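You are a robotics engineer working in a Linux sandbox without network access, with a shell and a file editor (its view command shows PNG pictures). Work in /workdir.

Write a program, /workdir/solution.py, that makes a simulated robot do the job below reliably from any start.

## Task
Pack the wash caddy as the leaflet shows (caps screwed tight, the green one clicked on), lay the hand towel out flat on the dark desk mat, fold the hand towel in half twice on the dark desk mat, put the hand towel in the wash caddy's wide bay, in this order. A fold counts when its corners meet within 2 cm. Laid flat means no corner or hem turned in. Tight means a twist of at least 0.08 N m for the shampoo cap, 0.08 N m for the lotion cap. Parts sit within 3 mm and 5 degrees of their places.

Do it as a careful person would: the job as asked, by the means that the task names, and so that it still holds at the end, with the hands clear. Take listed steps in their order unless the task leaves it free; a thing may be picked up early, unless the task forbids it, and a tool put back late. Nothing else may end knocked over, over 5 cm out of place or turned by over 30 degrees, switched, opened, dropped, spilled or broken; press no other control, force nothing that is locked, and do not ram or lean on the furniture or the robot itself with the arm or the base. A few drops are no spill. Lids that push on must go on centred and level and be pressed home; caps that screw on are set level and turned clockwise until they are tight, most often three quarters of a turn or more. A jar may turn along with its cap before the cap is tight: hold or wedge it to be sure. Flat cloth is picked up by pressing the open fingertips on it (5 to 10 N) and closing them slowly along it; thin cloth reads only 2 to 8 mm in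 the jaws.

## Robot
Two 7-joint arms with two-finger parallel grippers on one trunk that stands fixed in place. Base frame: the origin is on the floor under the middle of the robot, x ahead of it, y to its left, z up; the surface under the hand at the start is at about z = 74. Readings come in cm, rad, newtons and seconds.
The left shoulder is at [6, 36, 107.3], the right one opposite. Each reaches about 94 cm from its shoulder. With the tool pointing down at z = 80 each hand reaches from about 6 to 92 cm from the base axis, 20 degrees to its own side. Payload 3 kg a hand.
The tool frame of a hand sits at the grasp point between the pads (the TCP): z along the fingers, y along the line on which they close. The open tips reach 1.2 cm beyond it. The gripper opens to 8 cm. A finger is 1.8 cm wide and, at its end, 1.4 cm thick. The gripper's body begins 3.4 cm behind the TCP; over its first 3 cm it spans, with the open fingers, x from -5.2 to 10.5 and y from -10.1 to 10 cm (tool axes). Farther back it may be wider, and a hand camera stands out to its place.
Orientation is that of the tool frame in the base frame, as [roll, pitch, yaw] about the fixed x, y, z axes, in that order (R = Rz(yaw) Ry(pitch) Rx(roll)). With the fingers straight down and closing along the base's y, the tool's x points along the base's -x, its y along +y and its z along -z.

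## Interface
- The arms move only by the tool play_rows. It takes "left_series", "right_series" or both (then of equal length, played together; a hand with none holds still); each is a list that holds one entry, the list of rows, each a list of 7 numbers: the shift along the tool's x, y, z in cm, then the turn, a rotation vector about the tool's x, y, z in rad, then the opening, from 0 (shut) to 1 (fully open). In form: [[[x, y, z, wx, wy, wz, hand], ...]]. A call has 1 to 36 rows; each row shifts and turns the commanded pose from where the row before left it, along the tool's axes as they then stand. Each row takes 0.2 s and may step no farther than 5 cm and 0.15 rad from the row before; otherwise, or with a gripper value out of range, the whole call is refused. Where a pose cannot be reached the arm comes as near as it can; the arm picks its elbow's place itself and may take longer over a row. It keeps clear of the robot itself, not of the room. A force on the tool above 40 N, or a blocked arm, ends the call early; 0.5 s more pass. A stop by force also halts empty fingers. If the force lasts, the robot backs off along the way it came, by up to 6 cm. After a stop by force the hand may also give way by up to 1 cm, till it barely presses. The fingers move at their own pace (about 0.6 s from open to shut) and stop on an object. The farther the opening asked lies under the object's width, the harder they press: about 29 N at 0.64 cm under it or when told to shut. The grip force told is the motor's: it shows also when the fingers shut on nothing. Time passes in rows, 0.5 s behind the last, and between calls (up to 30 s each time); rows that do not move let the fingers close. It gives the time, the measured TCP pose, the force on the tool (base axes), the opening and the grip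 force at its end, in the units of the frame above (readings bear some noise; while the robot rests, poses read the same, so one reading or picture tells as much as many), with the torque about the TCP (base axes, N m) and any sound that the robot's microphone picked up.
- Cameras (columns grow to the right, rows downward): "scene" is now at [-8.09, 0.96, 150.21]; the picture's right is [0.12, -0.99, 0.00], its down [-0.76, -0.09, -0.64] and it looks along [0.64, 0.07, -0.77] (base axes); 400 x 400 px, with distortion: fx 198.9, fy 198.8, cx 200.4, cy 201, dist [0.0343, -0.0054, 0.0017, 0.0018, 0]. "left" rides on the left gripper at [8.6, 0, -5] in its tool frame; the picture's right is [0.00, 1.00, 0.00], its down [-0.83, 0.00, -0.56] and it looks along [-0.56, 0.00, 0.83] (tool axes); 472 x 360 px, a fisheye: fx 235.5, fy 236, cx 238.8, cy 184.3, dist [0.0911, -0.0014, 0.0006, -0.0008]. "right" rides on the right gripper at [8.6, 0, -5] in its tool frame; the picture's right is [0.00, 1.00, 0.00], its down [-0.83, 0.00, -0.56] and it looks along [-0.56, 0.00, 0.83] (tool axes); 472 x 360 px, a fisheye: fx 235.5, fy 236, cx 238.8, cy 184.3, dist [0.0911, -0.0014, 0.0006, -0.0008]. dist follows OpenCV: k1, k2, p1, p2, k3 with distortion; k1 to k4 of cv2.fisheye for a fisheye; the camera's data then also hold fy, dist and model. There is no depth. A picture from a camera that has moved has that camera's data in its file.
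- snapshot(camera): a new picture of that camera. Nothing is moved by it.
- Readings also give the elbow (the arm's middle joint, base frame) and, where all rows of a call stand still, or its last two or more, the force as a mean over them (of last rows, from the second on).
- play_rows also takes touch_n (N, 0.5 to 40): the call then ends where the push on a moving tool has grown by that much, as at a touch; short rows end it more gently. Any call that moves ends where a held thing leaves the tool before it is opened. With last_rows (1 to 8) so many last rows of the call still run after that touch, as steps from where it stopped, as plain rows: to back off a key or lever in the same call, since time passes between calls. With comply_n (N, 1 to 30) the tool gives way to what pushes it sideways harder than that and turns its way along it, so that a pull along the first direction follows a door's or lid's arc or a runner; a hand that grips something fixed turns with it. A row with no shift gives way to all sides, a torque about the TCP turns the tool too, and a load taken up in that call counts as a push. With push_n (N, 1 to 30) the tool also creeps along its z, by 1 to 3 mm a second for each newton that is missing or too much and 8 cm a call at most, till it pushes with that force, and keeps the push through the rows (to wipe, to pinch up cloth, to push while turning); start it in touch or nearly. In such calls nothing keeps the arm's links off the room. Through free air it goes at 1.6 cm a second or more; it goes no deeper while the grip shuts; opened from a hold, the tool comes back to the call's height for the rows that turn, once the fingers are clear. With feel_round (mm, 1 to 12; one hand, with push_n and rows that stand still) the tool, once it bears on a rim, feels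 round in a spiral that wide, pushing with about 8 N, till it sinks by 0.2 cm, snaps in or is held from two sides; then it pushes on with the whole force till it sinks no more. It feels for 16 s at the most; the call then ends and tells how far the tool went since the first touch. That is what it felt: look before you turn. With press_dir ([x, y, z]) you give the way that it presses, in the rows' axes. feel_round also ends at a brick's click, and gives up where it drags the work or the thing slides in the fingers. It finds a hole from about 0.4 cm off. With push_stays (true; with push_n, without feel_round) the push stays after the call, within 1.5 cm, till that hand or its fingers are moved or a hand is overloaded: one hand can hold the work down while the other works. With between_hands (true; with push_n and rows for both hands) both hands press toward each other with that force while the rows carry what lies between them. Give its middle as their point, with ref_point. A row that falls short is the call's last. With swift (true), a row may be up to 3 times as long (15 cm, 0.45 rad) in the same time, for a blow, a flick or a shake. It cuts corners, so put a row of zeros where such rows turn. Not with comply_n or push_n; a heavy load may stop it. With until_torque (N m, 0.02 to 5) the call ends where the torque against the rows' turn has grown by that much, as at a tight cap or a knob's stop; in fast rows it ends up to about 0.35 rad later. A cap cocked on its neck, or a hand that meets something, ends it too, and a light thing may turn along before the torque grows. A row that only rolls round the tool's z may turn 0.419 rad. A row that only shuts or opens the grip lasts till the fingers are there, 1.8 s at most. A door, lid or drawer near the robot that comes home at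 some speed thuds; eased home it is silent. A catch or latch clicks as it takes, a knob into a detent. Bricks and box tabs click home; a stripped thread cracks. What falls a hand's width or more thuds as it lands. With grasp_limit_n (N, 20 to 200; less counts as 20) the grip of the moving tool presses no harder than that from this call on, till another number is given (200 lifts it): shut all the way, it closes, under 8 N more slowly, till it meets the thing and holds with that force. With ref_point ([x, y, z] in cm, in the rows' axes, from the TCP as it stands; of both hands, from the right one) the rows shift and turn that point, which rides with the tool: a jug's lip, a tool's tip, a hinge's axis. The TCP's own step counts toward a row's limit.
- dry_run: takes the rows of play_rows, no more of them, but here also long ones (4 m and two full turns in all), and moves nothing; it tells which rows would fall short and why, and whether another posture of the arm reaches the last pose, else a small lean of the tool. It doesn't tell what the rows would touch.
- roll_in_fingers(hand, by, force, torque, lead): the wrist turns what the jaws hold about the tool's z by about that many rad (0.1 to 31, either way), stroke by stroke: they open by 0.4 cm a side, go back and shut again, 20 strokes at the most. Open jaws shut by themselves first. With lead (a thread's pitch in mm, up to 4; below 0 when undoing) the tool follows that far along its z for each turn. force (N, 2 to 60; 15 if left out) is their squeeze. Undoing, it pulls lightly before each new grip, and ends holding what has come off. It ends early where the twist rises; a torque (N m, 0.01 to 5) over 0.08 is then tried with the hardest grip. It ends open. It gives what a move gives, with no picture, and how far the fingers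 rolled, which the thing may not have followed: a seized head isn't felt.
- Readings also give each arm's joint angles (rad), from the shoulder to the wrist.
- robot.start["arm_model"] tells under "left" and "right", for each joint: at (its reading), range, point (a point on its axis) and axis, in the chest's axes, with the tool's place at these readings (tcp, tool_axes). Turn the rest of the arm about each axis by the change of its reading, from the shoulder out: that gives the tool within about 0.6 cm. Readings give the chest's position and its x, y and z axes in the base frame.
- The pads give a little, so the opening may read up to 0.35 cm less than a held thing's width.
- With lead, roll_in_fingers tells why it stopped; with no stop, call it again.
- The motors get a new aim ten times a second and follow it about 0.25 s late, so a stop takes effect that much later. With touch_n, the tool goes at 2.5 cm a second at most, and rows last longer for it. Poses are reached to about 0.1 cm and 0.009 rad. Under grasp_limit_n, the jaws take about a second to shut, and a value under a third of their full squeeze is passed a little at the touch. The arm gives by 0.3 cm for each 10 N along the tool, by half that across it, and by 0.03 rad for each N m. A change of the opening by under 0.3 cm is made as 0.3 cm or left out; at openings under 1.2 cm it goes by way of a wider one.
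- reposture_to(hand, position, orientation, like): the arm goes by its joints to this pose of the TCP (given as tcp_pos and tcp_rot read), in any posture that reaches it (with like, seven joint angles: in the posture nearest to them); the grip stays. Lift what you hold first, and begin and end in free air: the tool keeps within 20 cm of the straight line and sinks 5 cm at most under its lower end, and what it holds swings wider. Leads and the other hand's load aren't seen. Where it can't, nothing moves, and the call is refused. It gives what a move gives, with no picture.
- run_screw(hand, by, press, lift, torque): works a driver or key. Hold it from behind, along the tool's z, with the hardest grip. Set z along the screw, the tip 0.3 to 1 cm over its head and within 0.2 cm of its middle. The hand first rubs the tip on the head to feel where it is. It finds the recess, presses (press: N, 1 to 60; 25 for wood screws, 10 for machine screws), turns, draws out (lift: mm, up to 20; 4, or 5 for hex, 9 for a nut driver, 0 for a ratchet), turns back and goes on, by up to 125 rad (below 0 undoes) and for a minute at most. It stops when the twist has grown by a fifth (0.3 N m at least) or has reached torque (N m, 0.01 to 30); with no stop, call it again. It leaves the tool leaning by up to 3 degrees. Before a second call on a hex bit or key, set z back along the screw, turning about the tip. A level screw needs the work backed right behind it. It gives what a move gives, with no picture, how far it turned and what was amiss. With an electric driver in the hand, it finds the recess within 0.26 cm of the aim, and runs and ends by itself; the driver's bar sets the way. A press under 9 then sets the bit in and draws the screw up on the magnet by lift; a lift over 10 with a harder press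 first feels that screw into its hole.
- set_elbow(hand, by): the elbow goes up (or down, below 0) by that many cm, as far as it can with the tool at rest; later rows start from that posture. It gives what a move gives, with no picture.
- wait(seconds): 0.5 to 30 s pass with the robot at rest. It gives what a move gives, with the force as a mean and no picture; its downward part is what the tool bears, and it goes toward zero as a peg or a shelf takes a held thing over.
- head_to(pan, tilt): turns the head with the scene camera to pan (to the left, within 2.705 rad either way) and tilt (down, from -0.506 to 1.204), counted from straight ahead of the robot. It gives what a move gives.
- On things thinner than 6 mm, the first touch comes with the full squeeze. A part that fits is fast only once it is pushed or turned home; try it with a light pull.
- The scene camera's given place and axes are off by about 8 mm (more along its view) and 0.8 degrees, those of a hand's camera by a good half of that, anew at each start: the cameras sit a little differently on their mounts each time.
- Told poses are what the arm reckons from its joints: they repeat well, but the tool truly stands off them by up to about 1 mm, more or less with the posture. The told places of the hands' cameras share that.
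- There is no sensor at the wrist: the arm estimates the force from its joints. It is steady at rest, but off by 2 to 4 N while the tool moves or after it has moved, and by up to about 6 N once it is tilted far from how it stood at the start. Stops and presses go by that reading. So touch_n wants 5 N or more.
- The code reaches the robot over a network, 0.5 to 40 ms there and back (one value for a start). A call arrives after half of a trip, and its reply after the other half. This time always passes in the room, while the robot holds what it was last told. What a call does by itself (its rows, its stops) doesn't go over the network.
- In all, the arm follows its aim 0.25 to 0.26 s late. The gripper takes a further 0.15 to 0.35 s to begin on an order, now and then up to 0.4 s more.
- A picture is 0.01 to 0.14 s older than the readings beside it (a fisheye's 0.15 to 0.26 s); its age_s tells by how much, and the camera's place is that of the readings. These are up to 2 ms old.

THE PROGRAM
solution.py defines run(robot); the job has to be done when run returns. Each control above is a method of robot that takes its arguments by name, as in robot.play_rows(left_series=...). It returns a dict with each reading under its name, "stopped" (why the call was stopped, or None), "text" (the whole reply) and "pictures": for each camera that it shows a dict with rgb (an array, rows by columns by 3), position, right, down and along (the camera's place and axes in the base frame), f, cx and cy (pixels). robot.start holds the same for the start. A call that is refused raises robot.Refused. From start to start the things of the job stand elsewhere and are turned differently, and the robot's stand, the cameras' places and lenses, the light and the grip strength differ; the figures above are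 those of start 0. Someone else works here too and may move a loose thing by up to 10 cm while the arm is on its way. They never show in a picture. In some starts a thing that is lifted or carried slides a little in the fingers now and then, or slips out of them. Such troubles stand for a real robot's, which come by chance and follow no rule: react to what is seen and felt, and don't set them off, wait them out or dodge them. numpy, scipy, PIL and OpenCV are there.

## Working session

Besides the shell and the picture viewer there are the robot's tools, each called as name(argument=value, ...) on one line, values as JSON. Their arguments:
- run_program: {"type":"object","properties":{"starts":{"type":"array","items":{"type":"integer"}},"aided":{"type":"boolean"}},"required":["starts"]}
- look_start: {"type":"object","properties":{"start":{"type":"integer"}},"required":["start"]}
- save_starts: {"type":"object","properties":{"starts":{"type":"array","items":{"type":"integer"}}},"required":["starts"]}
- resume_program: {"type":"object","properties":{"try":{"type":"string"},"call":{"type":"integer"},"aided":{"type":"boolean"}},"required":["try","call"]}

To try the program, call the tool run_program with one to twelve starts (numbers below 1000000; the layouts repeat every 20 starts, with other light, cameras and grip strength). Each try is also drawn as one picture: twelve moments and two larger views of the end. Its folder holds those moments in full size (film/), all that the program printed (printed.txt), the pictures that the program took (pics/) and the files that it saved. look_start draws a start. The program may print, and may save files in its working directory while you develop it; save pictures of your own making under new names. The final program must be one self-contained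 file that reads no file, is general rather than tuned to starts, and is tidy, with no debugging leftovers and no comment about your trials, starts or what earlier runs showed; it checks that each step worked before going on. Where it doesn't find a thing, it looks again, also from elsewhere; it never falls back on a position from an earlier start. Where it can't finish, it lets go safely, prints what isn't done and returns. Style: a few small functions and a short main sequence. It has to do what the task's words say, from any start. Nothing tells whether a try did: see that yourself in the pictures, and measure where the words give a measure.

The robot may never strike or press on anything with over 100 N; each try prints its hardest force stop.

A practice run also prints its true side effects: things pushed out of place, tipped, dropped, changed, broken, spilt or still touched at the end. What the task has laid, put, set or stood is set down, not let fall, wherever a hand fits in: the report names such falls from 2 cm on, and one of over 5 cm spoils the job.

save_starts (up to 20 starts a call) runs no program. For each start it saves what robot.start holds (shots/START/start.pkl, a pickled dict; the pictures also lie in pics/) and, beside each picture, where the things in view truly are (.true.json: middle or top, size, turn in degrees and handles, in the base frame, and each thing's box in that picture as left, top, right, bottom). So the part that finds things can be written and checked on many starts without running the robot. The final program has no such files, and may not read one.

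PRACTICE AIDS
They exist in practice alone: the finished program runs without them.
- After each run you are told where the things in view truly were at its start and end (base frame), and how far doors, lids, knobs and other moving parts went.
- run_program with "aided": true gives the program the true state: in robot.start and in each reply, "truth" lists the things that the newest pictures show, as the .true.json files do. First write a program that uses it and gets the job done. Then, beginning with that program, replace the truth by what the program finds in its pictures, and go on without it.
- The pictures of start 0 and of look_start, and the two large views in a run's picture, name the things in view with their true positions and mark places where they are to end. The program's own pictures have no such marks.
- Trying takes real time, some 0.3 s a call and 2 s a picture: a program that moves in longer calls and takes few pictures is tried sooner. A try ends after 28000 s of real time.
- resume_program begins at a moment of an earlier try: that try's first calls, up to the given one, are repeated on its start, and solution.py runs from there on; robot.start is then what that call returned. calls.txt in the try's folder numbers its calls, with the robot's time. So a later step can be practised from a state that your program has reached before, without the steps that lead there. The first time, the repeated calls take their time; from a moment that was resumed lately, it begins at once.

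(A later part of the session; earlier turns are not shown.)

```bash
cd /workdir; cat dev/toweldo.py; cat dev/xt.py; cat dev/mt.py
```

```text
# ---------------------------------------------------------------- handling the towel

CLOTH_GRIP = TABLE + TIP + 0.13  # the TCP's height with the fingertips just off the mat
INSET = 1.6  # a hem is gripped this far from its corner
HEM_GRIPS = {1: (5.0, 3.5, 0.085, 0.13), 2: (6.0, 4.3, 0.13, 0.2)}  # layers: opening, bite, leans

TRIES = {"hem": 4, "diagonal": 1, "faint hem": 1, "hang": 2}  # how often a way of spreading is tried before the towel is hung anew

Desk = namedtuple("Desk", "near left caddy")  # the mat's near and left edges, and the middle of the caddy's left rim
Grip = namedtuple("Grip", "hand start end opening")  # the poses before and after the fingers close


def is_clear(desk, p):
    """Whether the hand's body keeps off the caddy and off what stands behind that."""
    body = p[:3] + np.array([(10.5, 3, -3.4), (10.5, -3, -3.4), (3.2, 10, -3.4), (3.2, -10, -3.4), (-3.2, 10, -3.4),
                             (-3.2, -10, -3.4), (-5.2, 0, -3.4), (0, 5, 1), (0, -5, 1)]) @ tool_axes(p).T
    x, y = (body[:, :2] - desk.caddy).T
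    return not np.any(((y < 0.8) & (body[:, 2] < CADDY_RIM + 0.8)) | ((y < 10.5) & (x > 15 + 0.36 * (body[:, 2] - TABLE))))


def first_grip(desk, hand, yaw, opening, start, end):
    """The grip that closes across yaw, turned round or pitched as far as reach and room need; or None."""
    arm = start[:2] - hand.shoulder[:2]
    best = 0.2 * np.sign(toward(yaw) @ left_of(arm)) * (norm(arm) < 50)  # close in, an upright hand would straighten the wrist
    for pitch, half_turns in product(sorted(np.arange(-0.35, 0.36, 0.05), key=lambda a: abs(a - best)), (0, -1, 1)):
        poses = [p + pose((0, 0), 0, yaw + np.pi * half_turns, pitch * toward(yaw)) for p in (start, end)]
        if all(hand.reaches(p) and is_clear(desk, p) for p in poses):
            return Grip(hand, *poses, opening)


def hem_grip(desk, hand, point, outward, yaw, layers=1):
    """One finger holds the cloth down while the other, on the mat, scoops the hem up against it."""
    opening, bite, lean, last_lean = HEM_GRIPS[layers]
    return first_grip(desk, hand, yaw, opening, pose(point + outward * (opening / 2 - bite), CLOTH_GRIP, 0, lean * outward),
                      pose(point - outward * bite, CLOTH_GRIP, 0, last_lean * outward))


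def tip_grip(desk, hand, tip):
    """Takes a clean corner by one of its hems, any other tip by a ridge that runs out into it."""
    inward = heading(tip.inward)
    if tip.square:
        grips = [hem_grip(desk, hand, tip.point + INSET * toward(inward + by), -toward(inward - by), inward + by) for by in (np.pi / 4, -np.pi / 4)]
        return min(filter(None, grips), key=lambda grip: norm(grip.start[4:]), default=None)
    p = pose(tip.point + 2.2 * tip.inward, CLOTH_GRIP)
    return next(filter(None, (first_grip(desk, hand, inward + by, 4.0, p, p) for by in (0, 0.3, -0.3, 0.6, -0.6))), None)


def park(hand, desk):
    """Takes the hand out of the other's way: the right one beyond the caddy, the left one to the mat's end."""
    here = hand.pose
    x = max(desk.caddy[0] - 3, 42)
    y = desk.left - 10 if hand.name == "left" else desk.caddy[1] - 44
    if norm(here[:2] - (x, y)) > 12 or here[2] < TABLE + 20:
        hand.go(hand.eased(shifted(here, z=5)), hand.eased(pose((x, here[1]), TABLE + 24, here[3])), hand.eased(pose((x, y), TABLE + 26)))


def approach(grip, desk):
    hand, goal = grip.hand, grip.start
    y = min(goal[1], desk.caddy[1] + 12) if hand.name == "right" else goal[1]  # low down, the right hand keeps under the left elbow
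    over = pose((min(goal[0], max(desk.caddy[0], 45)), y), TABLE + 18, goal[3])
    hand.go(hand.eased(over), hand.eased(shifted(goal, z=9)), hand.eased(shifted(goal, z=5)), opening=grip.opening)


def close_on_cloth(hand, start, end, opening):
    """Presses the open fingertips on the cloth and closes them slowly along it."""
    lowest = shifted(start, z=0.9 * norm(start[4:]) * np.all(start == end) - 0.5 * np.any(start != end))
    astride = hand.touch(lowest, 5) < lowest[2] + 0.12 and np.all(start == end)  # both fingers are beside a narrow tip
    push = {} if astride else {"push_n": max(7, 1.25 * opening), "press_dir": (-tool_axes(start)[2]).tolist()}
    hand.go(rest=2 + int(max(hand.pose[2] - CLOTH_GRIP, 0) / 0.35), **push)
    start, end = hand.pose, hand.pose + end - start
    for _ in range(3):
        shares = np.minimum(np.arange(opening - hand.gap + 0.5, opening + 1.75, 0.5) / opening, 1)
        try:
            return hand.go(*(start + share * (end - start) for share in shares), opening=opening * (1 - shares), **push)
        except Trouble as trouble:
            log('SNAG', trouble)
    raise Trouble("the fingertips catch on the mat")


def pinch(desk, grips):
    for grip in grips[::-1]:
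        approach(grip, desk)
    for grip in grips:
        close_on_cloth(*grip)
    hands = [grip.hand for grip in grips]
    hands[0].rig.go({hand: [hand.eased(shifted(hand.pose, z=1.5))] for hand in hands}, step=0.75, rest=1)
    log('PINCH', [hand.gap for hand in hands])
    if not all(hand.holds for hand in hands):
        raise Trouble("the pinch got no cloth")


def let_go(rig, opening=5.0, leave=(0.0, 0.0)):
    """Opens the shut hands and lifts them off the towel."""
    hands = [hand for hand in (rig.left, rig.right) if hand.opening == 0]
    if hands:
        rig.go({hand: [hand.pose] for hand in hands}, opening=opening, rest=2)
        rig.go({hand: [hand.eased(shifted(hand.pose, leave, 5))] for hand in hands}, step=2.0)


def set_down(rig, desk):
    """After a mishap: lays what the hands still hold of the towel on the mat and frees them."""
    hands = [hand for hand in (rig.left, rig.right) if hand.holds and hand.pose[2] > TABLE + 5]
    with suppress(Trouble):
        if len(hands) == 1 and hands[0].pose[1] < desk.caddy[1] + 10:
            hands[0].go(*route(hands[0], pose((desk.near + 22, desk.caddy[1] + 25), TABLE + 24, hands[0].pose[3]), 0)[:2])
        if hands:
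            rig.go({hand: [hand.eased(pose(hand.pose[:2] + [3, 0], TABLE + 5, hand.pose[3]))] for hand in hands}, step=2.0)
    for hand in (rig.left, rig.right):
        if hand.pose[2] < TABLE + 2:
            hand.go(shifted(hand.pose, z=1))
    let_go(rig)


def carry(rig, ways, **options):
    rig.go({hand: [hand.eased(p) for p in way] for hand, way in ways.items()}, **options)
    if not all(hand.holds for hand in ways):
        raise Trouble("the towel slipped out of the fingers")


def find_desk(rig, kit):
    """Finds the mat's edges from several sides, which also tells the errors of the left hand's camera."""
    hand = rig.left
    middle = find_with_head(rig, towel_middle)
    views = [hand.look(hand.eased(pose(middle + [0, 9], TABLE + 32, 0.0, (0.38, 0.0))), opening=8)]
    corner = rough_mat_corner(views[0], middle)
    for x, y, yaw in ((22, -14, 1.3), (20, -16, -0.1), (18, -22, -1.5), (15, -17, -2.7), (14, -44, -2.7)):
        views.append(hand.look(hand.eased(pose(corner + [x, y], TABLE + 17, yaw, 0.2 * toward(yaw)))))
    return Desk(*fit_mat(views, corner), placed([0, 24.25, 0], kit["caddy"])[:2])


def see_towel(rig, desk, height=TABLE + 0.3):
    """The towel from above, with the hands clear of it."""
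    hand = rig.left
    try:
        park(rig.right, desk)
    except Trouble:
        park(hand, desk)
        park(rig.right, desk)
    low, high = np.array([desk.near - 4, desk.caddy[1] - 8]), np.array([desk.near + 50, desk.left + 4])
    middle = np.array([desk.near + 25, desk.left - 28])
    view = hand.look(*route(hand, pose(middle, TABLE + 32, 0.0, (0.38, 0.0)), 0)[1:], opening=8)
    hand.unwind()
    rig.right.unwind()
    towel = Towel(view, low, high, height)
    spy_towel(rig, view, towel, desk)
    return towel


def work_line(rig, desk):
    """Where the flat towel's near right corner is to lie, and the way its near hem runs, so that both hands get at it."""
    for skew in np.arange(0, 0.25, 0.01):
        corner, along = np.array([desk.near + 3.5, desk.caddy[1] + 13 + 20 * skew]), toward(np.pi / 2 - skew)
        if norm(corner + (LONG - INSET) * along - rig.left.shoulder[:2]) > 31:
            break
    return corner, along


def hang_and_drag(rig, desk, grip, tip):
    """Lifts the towel by one tip and draws it out into a strip."""
    hand = grip.hand
    first, last = np.array([desk.near + 34, desk.left - 9]), np.array([desk.near + 10, desk.caddy[1] + 14])
    pinch(desk, [grip])
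    yaw = grip.end[3] + wrap(heading(first - last) - heading(tip.inward))
    yaw = min(yaw + np.array([-2, 0, 2]) * np.pi, key=lambda a: abs(a - np.mean(hand.yaws(last))))
    way = [pose(first + share * (last - first), TABLE + z, yaw) for share, z in ((0, 53), (0, 48), (0.57, 22), (0.87, 8), (1, 2))]
    carry(rig, {hand: [shifted(hand.pose, z=14), *way]})
    let_go(rig, 4.0)


def stretch_and_lay(rig, desk, grips, span, depth, start, along, feel=True):
    """Lifts the towel by two corners, pulls it taut to about span and draws it out depth cm away from the robot.

    Its trailing side is to lie on the line that runs from start, below the right hand, along.
    """
    pinch(desk, grips)
    right, left = rig.right, rig.left
    across = left.pose[:2] - right.pose[:2]
    yaws = {hand: hand.pose[3] + wrap(heading(along) - heading(across)) for hand in (right, left)}

    def both(width, *stations):
        return {hand: [pose(start + (span + side * width) / 2 * along - x * left_of(along), TABLE + z, yaws[hand]) for x, z in stations]
                for hand, side in ((right, -1), (left, 1))}

    top = (-2.5, depth + 3.5)
    carry(rig, {hand: [shifted(hand.pose, z=10)] for hand in (right, left)})
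    carry(rig, both(min(norm(across), span) - 2, top), rest=2)
    if feel:
        carry(rig, both(span + 2, top), step=0.5, touch_n=6)
    width = norm(left.pose[:3] - right.pose[:3]) - 0.4 if feel else span + 1.7
    log('TAUT', width)
    carry(rig, both(width, (-2.5, depth - 0.5), (0.38 * depth, 0.68 * depth), (0.8 * depth, 7), (depth, 2.3)), step=3)
    let_go(rig)


def long_hems(towel):
    """The pairs of tips, right one first, between which a long hem may lie, with the share of it that shows."""
    for pair in combinations(towel.tips, 2):
        a, b = sorted(pair, key=lambda tip: tip.point[1])
        if 34 < norm(a.point - b.point) < LONG + 3 and (a.square or b.square):
            yield a, b, towel.edge_between(a.point, b.point)


def hem_grips(rig, desk, towel, a, b):
    """The grips of the right and the left hand at the ends of a hem."""
    along = unit(b.point - a.point)
    outward = left_of(along) * np.sign(left_of(along) @ (a.point - towel.middle))
    return [hem_grip(desk, hand, tip.point + INSET * way, outward, heading(way)) if tip.square else tip_grip(desk, hand, tip)
            for hand, tip, way in ((rig.right, a, along), (rig.left, b, -along))]


def hem_moves(rig, desk, towel, name, least, spread):
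    """Lays a towel of at least that spread anew by a long hem of which at least that share shows; clean and near ones first."""
    corner, along = work_line(rig, desk)
    hems = [(min(shows, 0.75) + a.square * b.square / 10 - (a.point + b.point)[0] / 2000, a, b) 
            for a, b, shows in long_hems(towel) if shows > least and towel.spread > spread]
    for _, a, b in sorted(hems, key=lambda hem: -hem[0]):
        grips = hem_grips(rig, desk, towel, a, b)
        if all(grips):
            yield name, partial(stretch_and_lay, rig, desk, grips, LONG - 2 * INSET, SHORT - 2, corner + INSET * along, along,
                                not (a.square and b.square and norm(a.point - b.point) > LONG - 1.5))


def diagonal_moves(rig, desk, towel):
    """Stretches a strip by its ends, which lays two flaps open."""
    start = np.array([desk.near + 3, desk.caddy[1] + 12.5])
    along = unit(np.array([max(start[0] + 2, 36), start[1] + 45]) - start)
    for pair in sorted(combinations(towel.tips, 2), key=lambda pair: -norm(pair[0].point - pair[1].point)):
        a, b = sorted(pair, key=lambda tip: tip.point[1])
        grips = [tip_grip(desk, rig.right, a), tip_grip(desk, rig.left, b)]
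        if norm(a.point - b.point) > LONG + 2 and b.point[1] - a.point[1] > 25 and all(grips):
            yield "diagonal", partial(stretch_and_lay, rig, desk, grips, 45.0, 21.0, start, along)


def hanging_moves(rig, desk, towel, stale):
    """Hangs the towel by a tip that stands far out, though not by one just let go at the stale places."""
    def promise(tip):
        return norm(tip.point - towel.middle) + tip.square - 30 * any(norm(tip.point - place) < 7 for place in stale)

    middle = Tip(towel.middle, toward(1.0), np.pi, False)
    for tip in [*sorted(towel.tips, key=promise, reverse=True), middle]:
        if grip := tip_grip(desk, rig.left, tip):
            yield "hang", partial(hang_and_drag, rig, desk, grip, tip)


def quad(towel):
    """The four corners: near right, far right, far left, near left."""
    box = cv2.boxPoints(cv2.minAreaRect(np.float32(towel.outline)))
    box = box[np.argsort([heading(p - towel.middle) for p in box])]
    tips = np.array([tip.point for tip in towel.tips]).reshape(-1, 2)
    return np.array([tips[norm(tips - p).argmin()] if np.any(norm(tips - p) < 3) else p for p in box])


def is_flat(towel):
    corners = quad(towel)
    sides = norm(np.roll(corners, -1, axis=0) - corners)
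    log('FLAT?', sides, towel.spread, [t.square for t in towel.tips], towel.creases(0.7))
    return (len(towel.tips) == 4 and all(tip.square for tip in towel.tips) and towel.spread > 0.96
            and np.all(np.abs(sides - [SHORT, LONG, SHORT, LONG]) < 1.2) and towel.creases(0.7) < 3)


def fold_grips(rig, desk, towel):
    """The grips for the first fold, if the towel lies flat and where the hands can fold it."""
    if not is_flat(towel):
        return None
    corners = quad(towel)
    a, b = (Tip(point, None, np.pi / 2, True) for point in corners[[0, 3]])
    grips = hem_grips(rig, desk, towel, a, b)
    corner, along = work_line(rig, desk)
    return all(grips) and norm(corners[[0, 3]] - [corner, corner + LONG * along]).max() < 7 and grips


def spreading_move(rig, desk, towel, past, stale):
    """The most promising way to spread the towel further, after the past ones: its name and the move."""
    moves = [*hem_moves(rig, desk, towel, "hem", 0.75, 0.5), *diagonal_moves(rig, desk, towel),
             *hem_moves(rig, desk, towel, "faint hem", 0.42, 0.33), *hanging_moves(rig, desk, towel, stale)]
    if not moves:
        raise Trouble("the towel is out of reach")
    log('MOVES', [m[0] for m in moves])
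    return min(moves, key=lambda move: (past.count(move[0]) >= TRIES[move[0]], past == ["hang"] and move[0] != "diagonal"))


def fold_lengthwise(rig, desk, towel):
    """Both hands lay the near hem on the far one."""
    corners = quad(towel)
    grips = fold_grips(rig, desk, towel)
    along = unit(corners[2] - corners[1])
    away = -left_of(along)
    pinch(desk, grips)
    spy_cloth('G1', rig.right, rig.left)
    span = norm(rig.left.pose[:2] - rig.right.pose[:2])
    ways = {}
    for grip, side in zip(grips, (-1, 1)):
        first, last = grip.hand.pose[:2], corners[1:3].mean(axis=0) + (side * span / 2 - P['shift1']) * along - (P['short1'] - side * P['twist1']) * away
        ways[grip.hand] = [pose(first + share * (last - first), TABLE + z, grip.end[3], (grip.end[4:] @ along) * along)
                           for share, z in ((0.3, 9.5), (0.55, 10.5), (0.8, 7.5), (1, 3.0))]
    carry(rig, ways, step=1.5, rest=2)
    spy_cloth('REL1', rig.right, rig.left)
    let_go(rig)


def end_point(towel, corners, end, depth):
    """The point of the strip's right (0) or left (3) end that lies depth from its closed side."""
    inward = unit(corners[3 - end] - corners[end])
    across = left_of(unit(corners[0] - corners[3]))
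    x, y = (towel.outline - corners[end]) @ across, (towel.outline - corners[end]) @ inward
    depth += np.median(x[(np.abs(x) < 4) & (np.abs(y - 4) < 2)])
    return corners[end] + depth * across + np.median(y[(np.abs(x - depth) < 1.5) & (y < 8)]) * inward


def fold_crosswise(rig, desk, towel):
    """The left hand lays the left end on the right one."""
    corners = quad(towel)
    start, goal = (end_point(towel, corners, end, P['in2']) for end in (3, 0))
    way = unit(goal - start)
    log('ENDS', start, goal, corners)
    grip = hem_grip(desk, rig.left, start, -way, heading(left_of(way)), 2)
    if not grip:
        raise Trouble("the towel's end is out of reach")
    pinch(desk, [grip])
    spy_cloth('G2', rig.left)
    first, last = rig.left.pose[:2], goal - P['short2'] * way - P['lat2'] * left_of(way)
    carry(rig, {rig.left: [pose(first + share * (last - first), TABLE + z, grip.end[3], lean * way) for share, z, lean in
                           ((0.35, 13.5, 0.6), (0.6, 14.5, 1.0), (0.87, 10.5, 1.0), (1, 5.0, 0.55))]}, step=1.5, rest=2)
    spy_cloth('REL2', rig.left)
    let_go(rig, 7.0, 2 * way)


def is_folded(towel, size):
    log('FOLDED?', towel.size(), towel.spread, towel.creases(2.2))
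    return np.all(np.abs(towel.size() - size) < 2.8) and towel.creases(2.2) < 12


def put_in_bay(rig, desk, kit, towel):
    """The left hand pinches up a ridge near the packet's closed end, draws the packet in over the bay's rim and spreads the ridge."""
    hand, corners = rig.left, quad(towel)
    closed, other = corners[2:].mean(axis=0), corners[:2].mean(axis=0)
    way, along = unit(closed - other), toward(kit["caddy"][3])
    heel = closed - (8 + P['d3']) * way - P['lat3'] * left_of(way)
    pinch(desk, [Grip(hand, *(pose(heel + by * way, CLOTH_GRIP, heading(way) - np.pi / 2) for by in (4.0, 0.5)), 8.0)])
    spy_cloth('G3', hand)
    here = hand.pose
    last = placed([*BAY, 0], kit["caddy"])[:2] + (3 - P['d3']) * along - P['y3'] * left_of(along)
    last = hand.eased(pose(last + 3 * along, TABLE + 3.5, heading(along) - np.pi / 2)) - pose(3 * along, 0)
    carry(rig, {hand: [pose(here[:2] - back * way, TABLE + z, here[3]) for back, z in ((2, 8.5), (6, 15.5), (7, 24))]}, step=2)
    comb = [pose(last[:2] - back * along, TABLE + z, last[3], last[4:] * (back < 9)) for back, z in ((16.5, 24), (16.5, 14), (12, 11), (6, 9), (0, 6.5))]
    carry(rig, {hand: comb[:1]}, step=2.5, rest=2)
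    spy_cloth('H3', hand)
    carry(rig, {hand: comb[1:]}, step=1.3)
    hand.touch(shifted(last, z=-0.9), 8)
    push = {"push_n": 8, "press_dir": (-tool_axes(last)[2]).tolist()}
    hand.go(rest=6, **push)
    spy_cloth('Xb', hand)
    spy_cloth('REL3', hand)
    widths, here = np.linspace(hand.gap, 8, 12), hand.pose
    hand.go(*(shifted(here, (width - widths[0]) / 2 * along) for width in widths), opening=widths, rest=2, **push)
    hand.go(hand.eased(shifted(hand.pose, -1.0 * along, 6)), step=2)


def corner_looks(hand, corner, tag):
    """Pictures of the corner stack, for development."""
    for yaw, lean, dz in ((-1.2, 0.59, 14), (0.5, 0.1, 12)):
        p = pose((0, 0), 0, yaw, lean * toward(yaw))
        axes = tool_axes(p)
        p[:3] = np.r_[corner, TABLE + 2] - axes @ (np.array([8.6, 0, -5]) + (dz + 9) * np.array([-0.56, 0, 0.83]))
        p[2] = max(p[2], TABLE + 14)
        with suppress(Trouble):
            hand.look(*route(hand, p, 0), opening=8)
            log('CLOOK', tag, hand.rig.robot.truth.get('hand towel', {}).get('own_corners'))


def stow_towel(rig, kit):
    desk = find_desk(rig, kit)
    log('DESK', desk, rig.left.mount.round(3).tolist())
    past, stale, folds, smooth = [], [], 0, False
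    for _ in range(18):
        towel = see_towel(rig, desk, TABLE + 0.3 + 0.45 * folds)
        folds = next((n for n in range(folds, 0, -1) if is_folded(towel, (SHORT / 2, LONG / n))), 0)
        if folds == 2:
            name, move = "bay", partial(put_in_bay, rig, desk, kit, towel)
        elif folds == 1:
            name, move = "fold", partial(fold_crosswise, rig, desk, towel)
        elif smooth and fold_grips(rig, desk, towel):
            name, move = "fold", partial(fold_lengthwise, rig, desk, towel)
        else:
            name, move = spreading_move(rig, desk, towel, past, stale)
        log('MOVE', name)
        past = [*past, name] if name in ("hem", "diagonal", "faint hem") else [name]
        try:
            move()
            folds, smooth = folds + (name == "fold"), name == "hem" and towel.spread > 0.93
            if name == "bay":
                break
        except Trouble as trouble:
            print(trouble); log('TROUBLE', trouble)
            set_down(rig, desk)
            smooth = False
        stale = [hand.pose[:2] for hand in (rig.left, rig.right)]
    bay = placed([*BAY, 0], kit["caddy"])[:2]
    view = rig.left.look(*route(rig.left, pose(bay, TABLE + 22, -1.2, 0.3 * toward(-1.2)), 0), opening=8)
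    towel = Towel(view, bay - 18, bay + 18, TABLE + 2)
    spy_towel(rig, view, towel, desk)
    is_folded(towel, (SHORT / 2, LONG / 2))
    corner_looks(rig.left, bay - [10.5, 7.5], 'bay')

def close_x(hand, start, end, opening, force, rate):
    hand.touch(shifted(start, z=-0.5), 5)
    push = {"push_n": force, "press_dir": (-tool_axes(start)[2]).tolist()}
    hand.go(rest=2 + int(max(hand.pose[2] - CLOTH_GRIP, 0) / 0.35), **push)
    start, end = hand.pose, hand.pose + end - start
    for _ in range(3):
        shares = np.minimum(np.arange(opening - hand.gap + rate, opening + 3.5 * rate, rate) / opening, 1)
        try:
            return hand.go(*(start + share * (end - start) for share in shares), opening=opening * (1 - shares), **push)
        except Trouble as trouble:
            log('SNAG', trouble)

VARS = dict(R=(2.5, 10, .5, 0, 0), P=(2.5, 20, .5, 0, 0), E=(1.0, 14, .5, 0, 0), H=(-1.5, 10, .5, .19, .3), F=(2.5, 12, 1.2, 0, 0))

def lay_packet(rig, desk, towel, middle, along, name):
    d3, force, rate, lean0, lean1 = VARS[name]
    hand, corners = rig.left, quad(towel)
    closed, other = corners[2:].mean(axis=0), corners[:2].mean(axis=0)
    way = unit(closed - other)
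    heel = closed - (8 + d3) * way - P['lat3'] * left_of(way)
    grip = Grip(hand, *(pose(heel + by * way, CLOTH_GRIP, heading(way) - np.pi / 2, lean * way) for by, lean in ((4.0, lean0), (0.5, lean1))), 8.0)
    approach(grip, desk)
    close_x(*grip, force, rate)
    hand.go(hand.eased(shifted(hand.pose, z=1.5)), step=0.75, rest=1)
    log('PINCH', [hand.gap])
    spy_cloth('G3', hand)
    here = hand.pose
    last = middle + (3 - d3) * along - P['y3'] * left_of(along)
    last = hand.eased(pose(last + 3 * along, TABLE + 3.5, heading(along) - np.pi / 2)) - pose(3 * along, 0)
    carry(rig, {hand: [pose(here[:2] - back * way, TABLE + z, here[3]) for back, z in ((2, 8.5), (6, 15.5), (7, 26))]}, step=2)
    more = 2.5 - d3
    comb = [pose(last[:2] - back * along, TABLE + z, last[3], last[4:] * (back < 9) + lean * along)
            for back, z, lean in ((18.5 + more, 26, .25), (18.5 + more, 14 + more, .25), (12 + more, 11 + more / 2, .12), (6 + more / 2, 9, 0), (0, 6.5, 0))]
    carry(rig, {hand: comb[:1]}, step=2.5, rest=2)
    spy_cloth('H3', hand)
    carry(rig, {hand: comb[1:]}, step=1.3)
    hand.touch(shifted(last, z=-1.5), 8)
    push = {"push_n": 8, "press_dir": (-tool_axes(last)[2]).tolist()}
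    hand.go(rest=6, **push)
    log('VAR', name)
    spy_cloth('REL3', hand)
    widths, here = np.linspace(hand.gap, 8, 12), hand.pose
    hand.go(*(shifted(here, (width - widths[0]) / 2 * along) for width in widths), opening=widths, rest=2, **push)
    hand.go(hand.eased(shifted(hand.pose, -1.0 * along, 6)), step=2)


def put_in_bay(rig, desk, kit, towel):
    k = P['k']
    for n in range(7):
        name = 'RPEHF'[(k + n) % 5]
        if n == 6:
            return lay_packet(rig, desk, towel, placed([*BAY, 0], kit["caddy"])[:2], toward(kit["caddy"][3]), name)
        lay_packet(rig, desk, towel, desk.caddy + [2, 13.5], toward(np.pi / 2), name)
        towel = see_towel(rig, desk, TABLE + 1.2)
        is_folded(towel, (SHORT / 2, LONG / 2))
P = {}
def run(robot):
    rig = Rig(Spy(robot))
    V = VARIANT
    P.update(V['base']); P.update(V.get(layout(robot), {})); P['k'] = layout(robot); log('P', P)
    c = rig.robot.truth['wash caddy']['centre']
    try:
        stow_towel(rig, {'caddy': np.array([c[0], c[1] - 9.75, CADDY_FLOOR, 0])})
    except Trouble as t:
        log('GIVE UP', t); print('give up', t)
```

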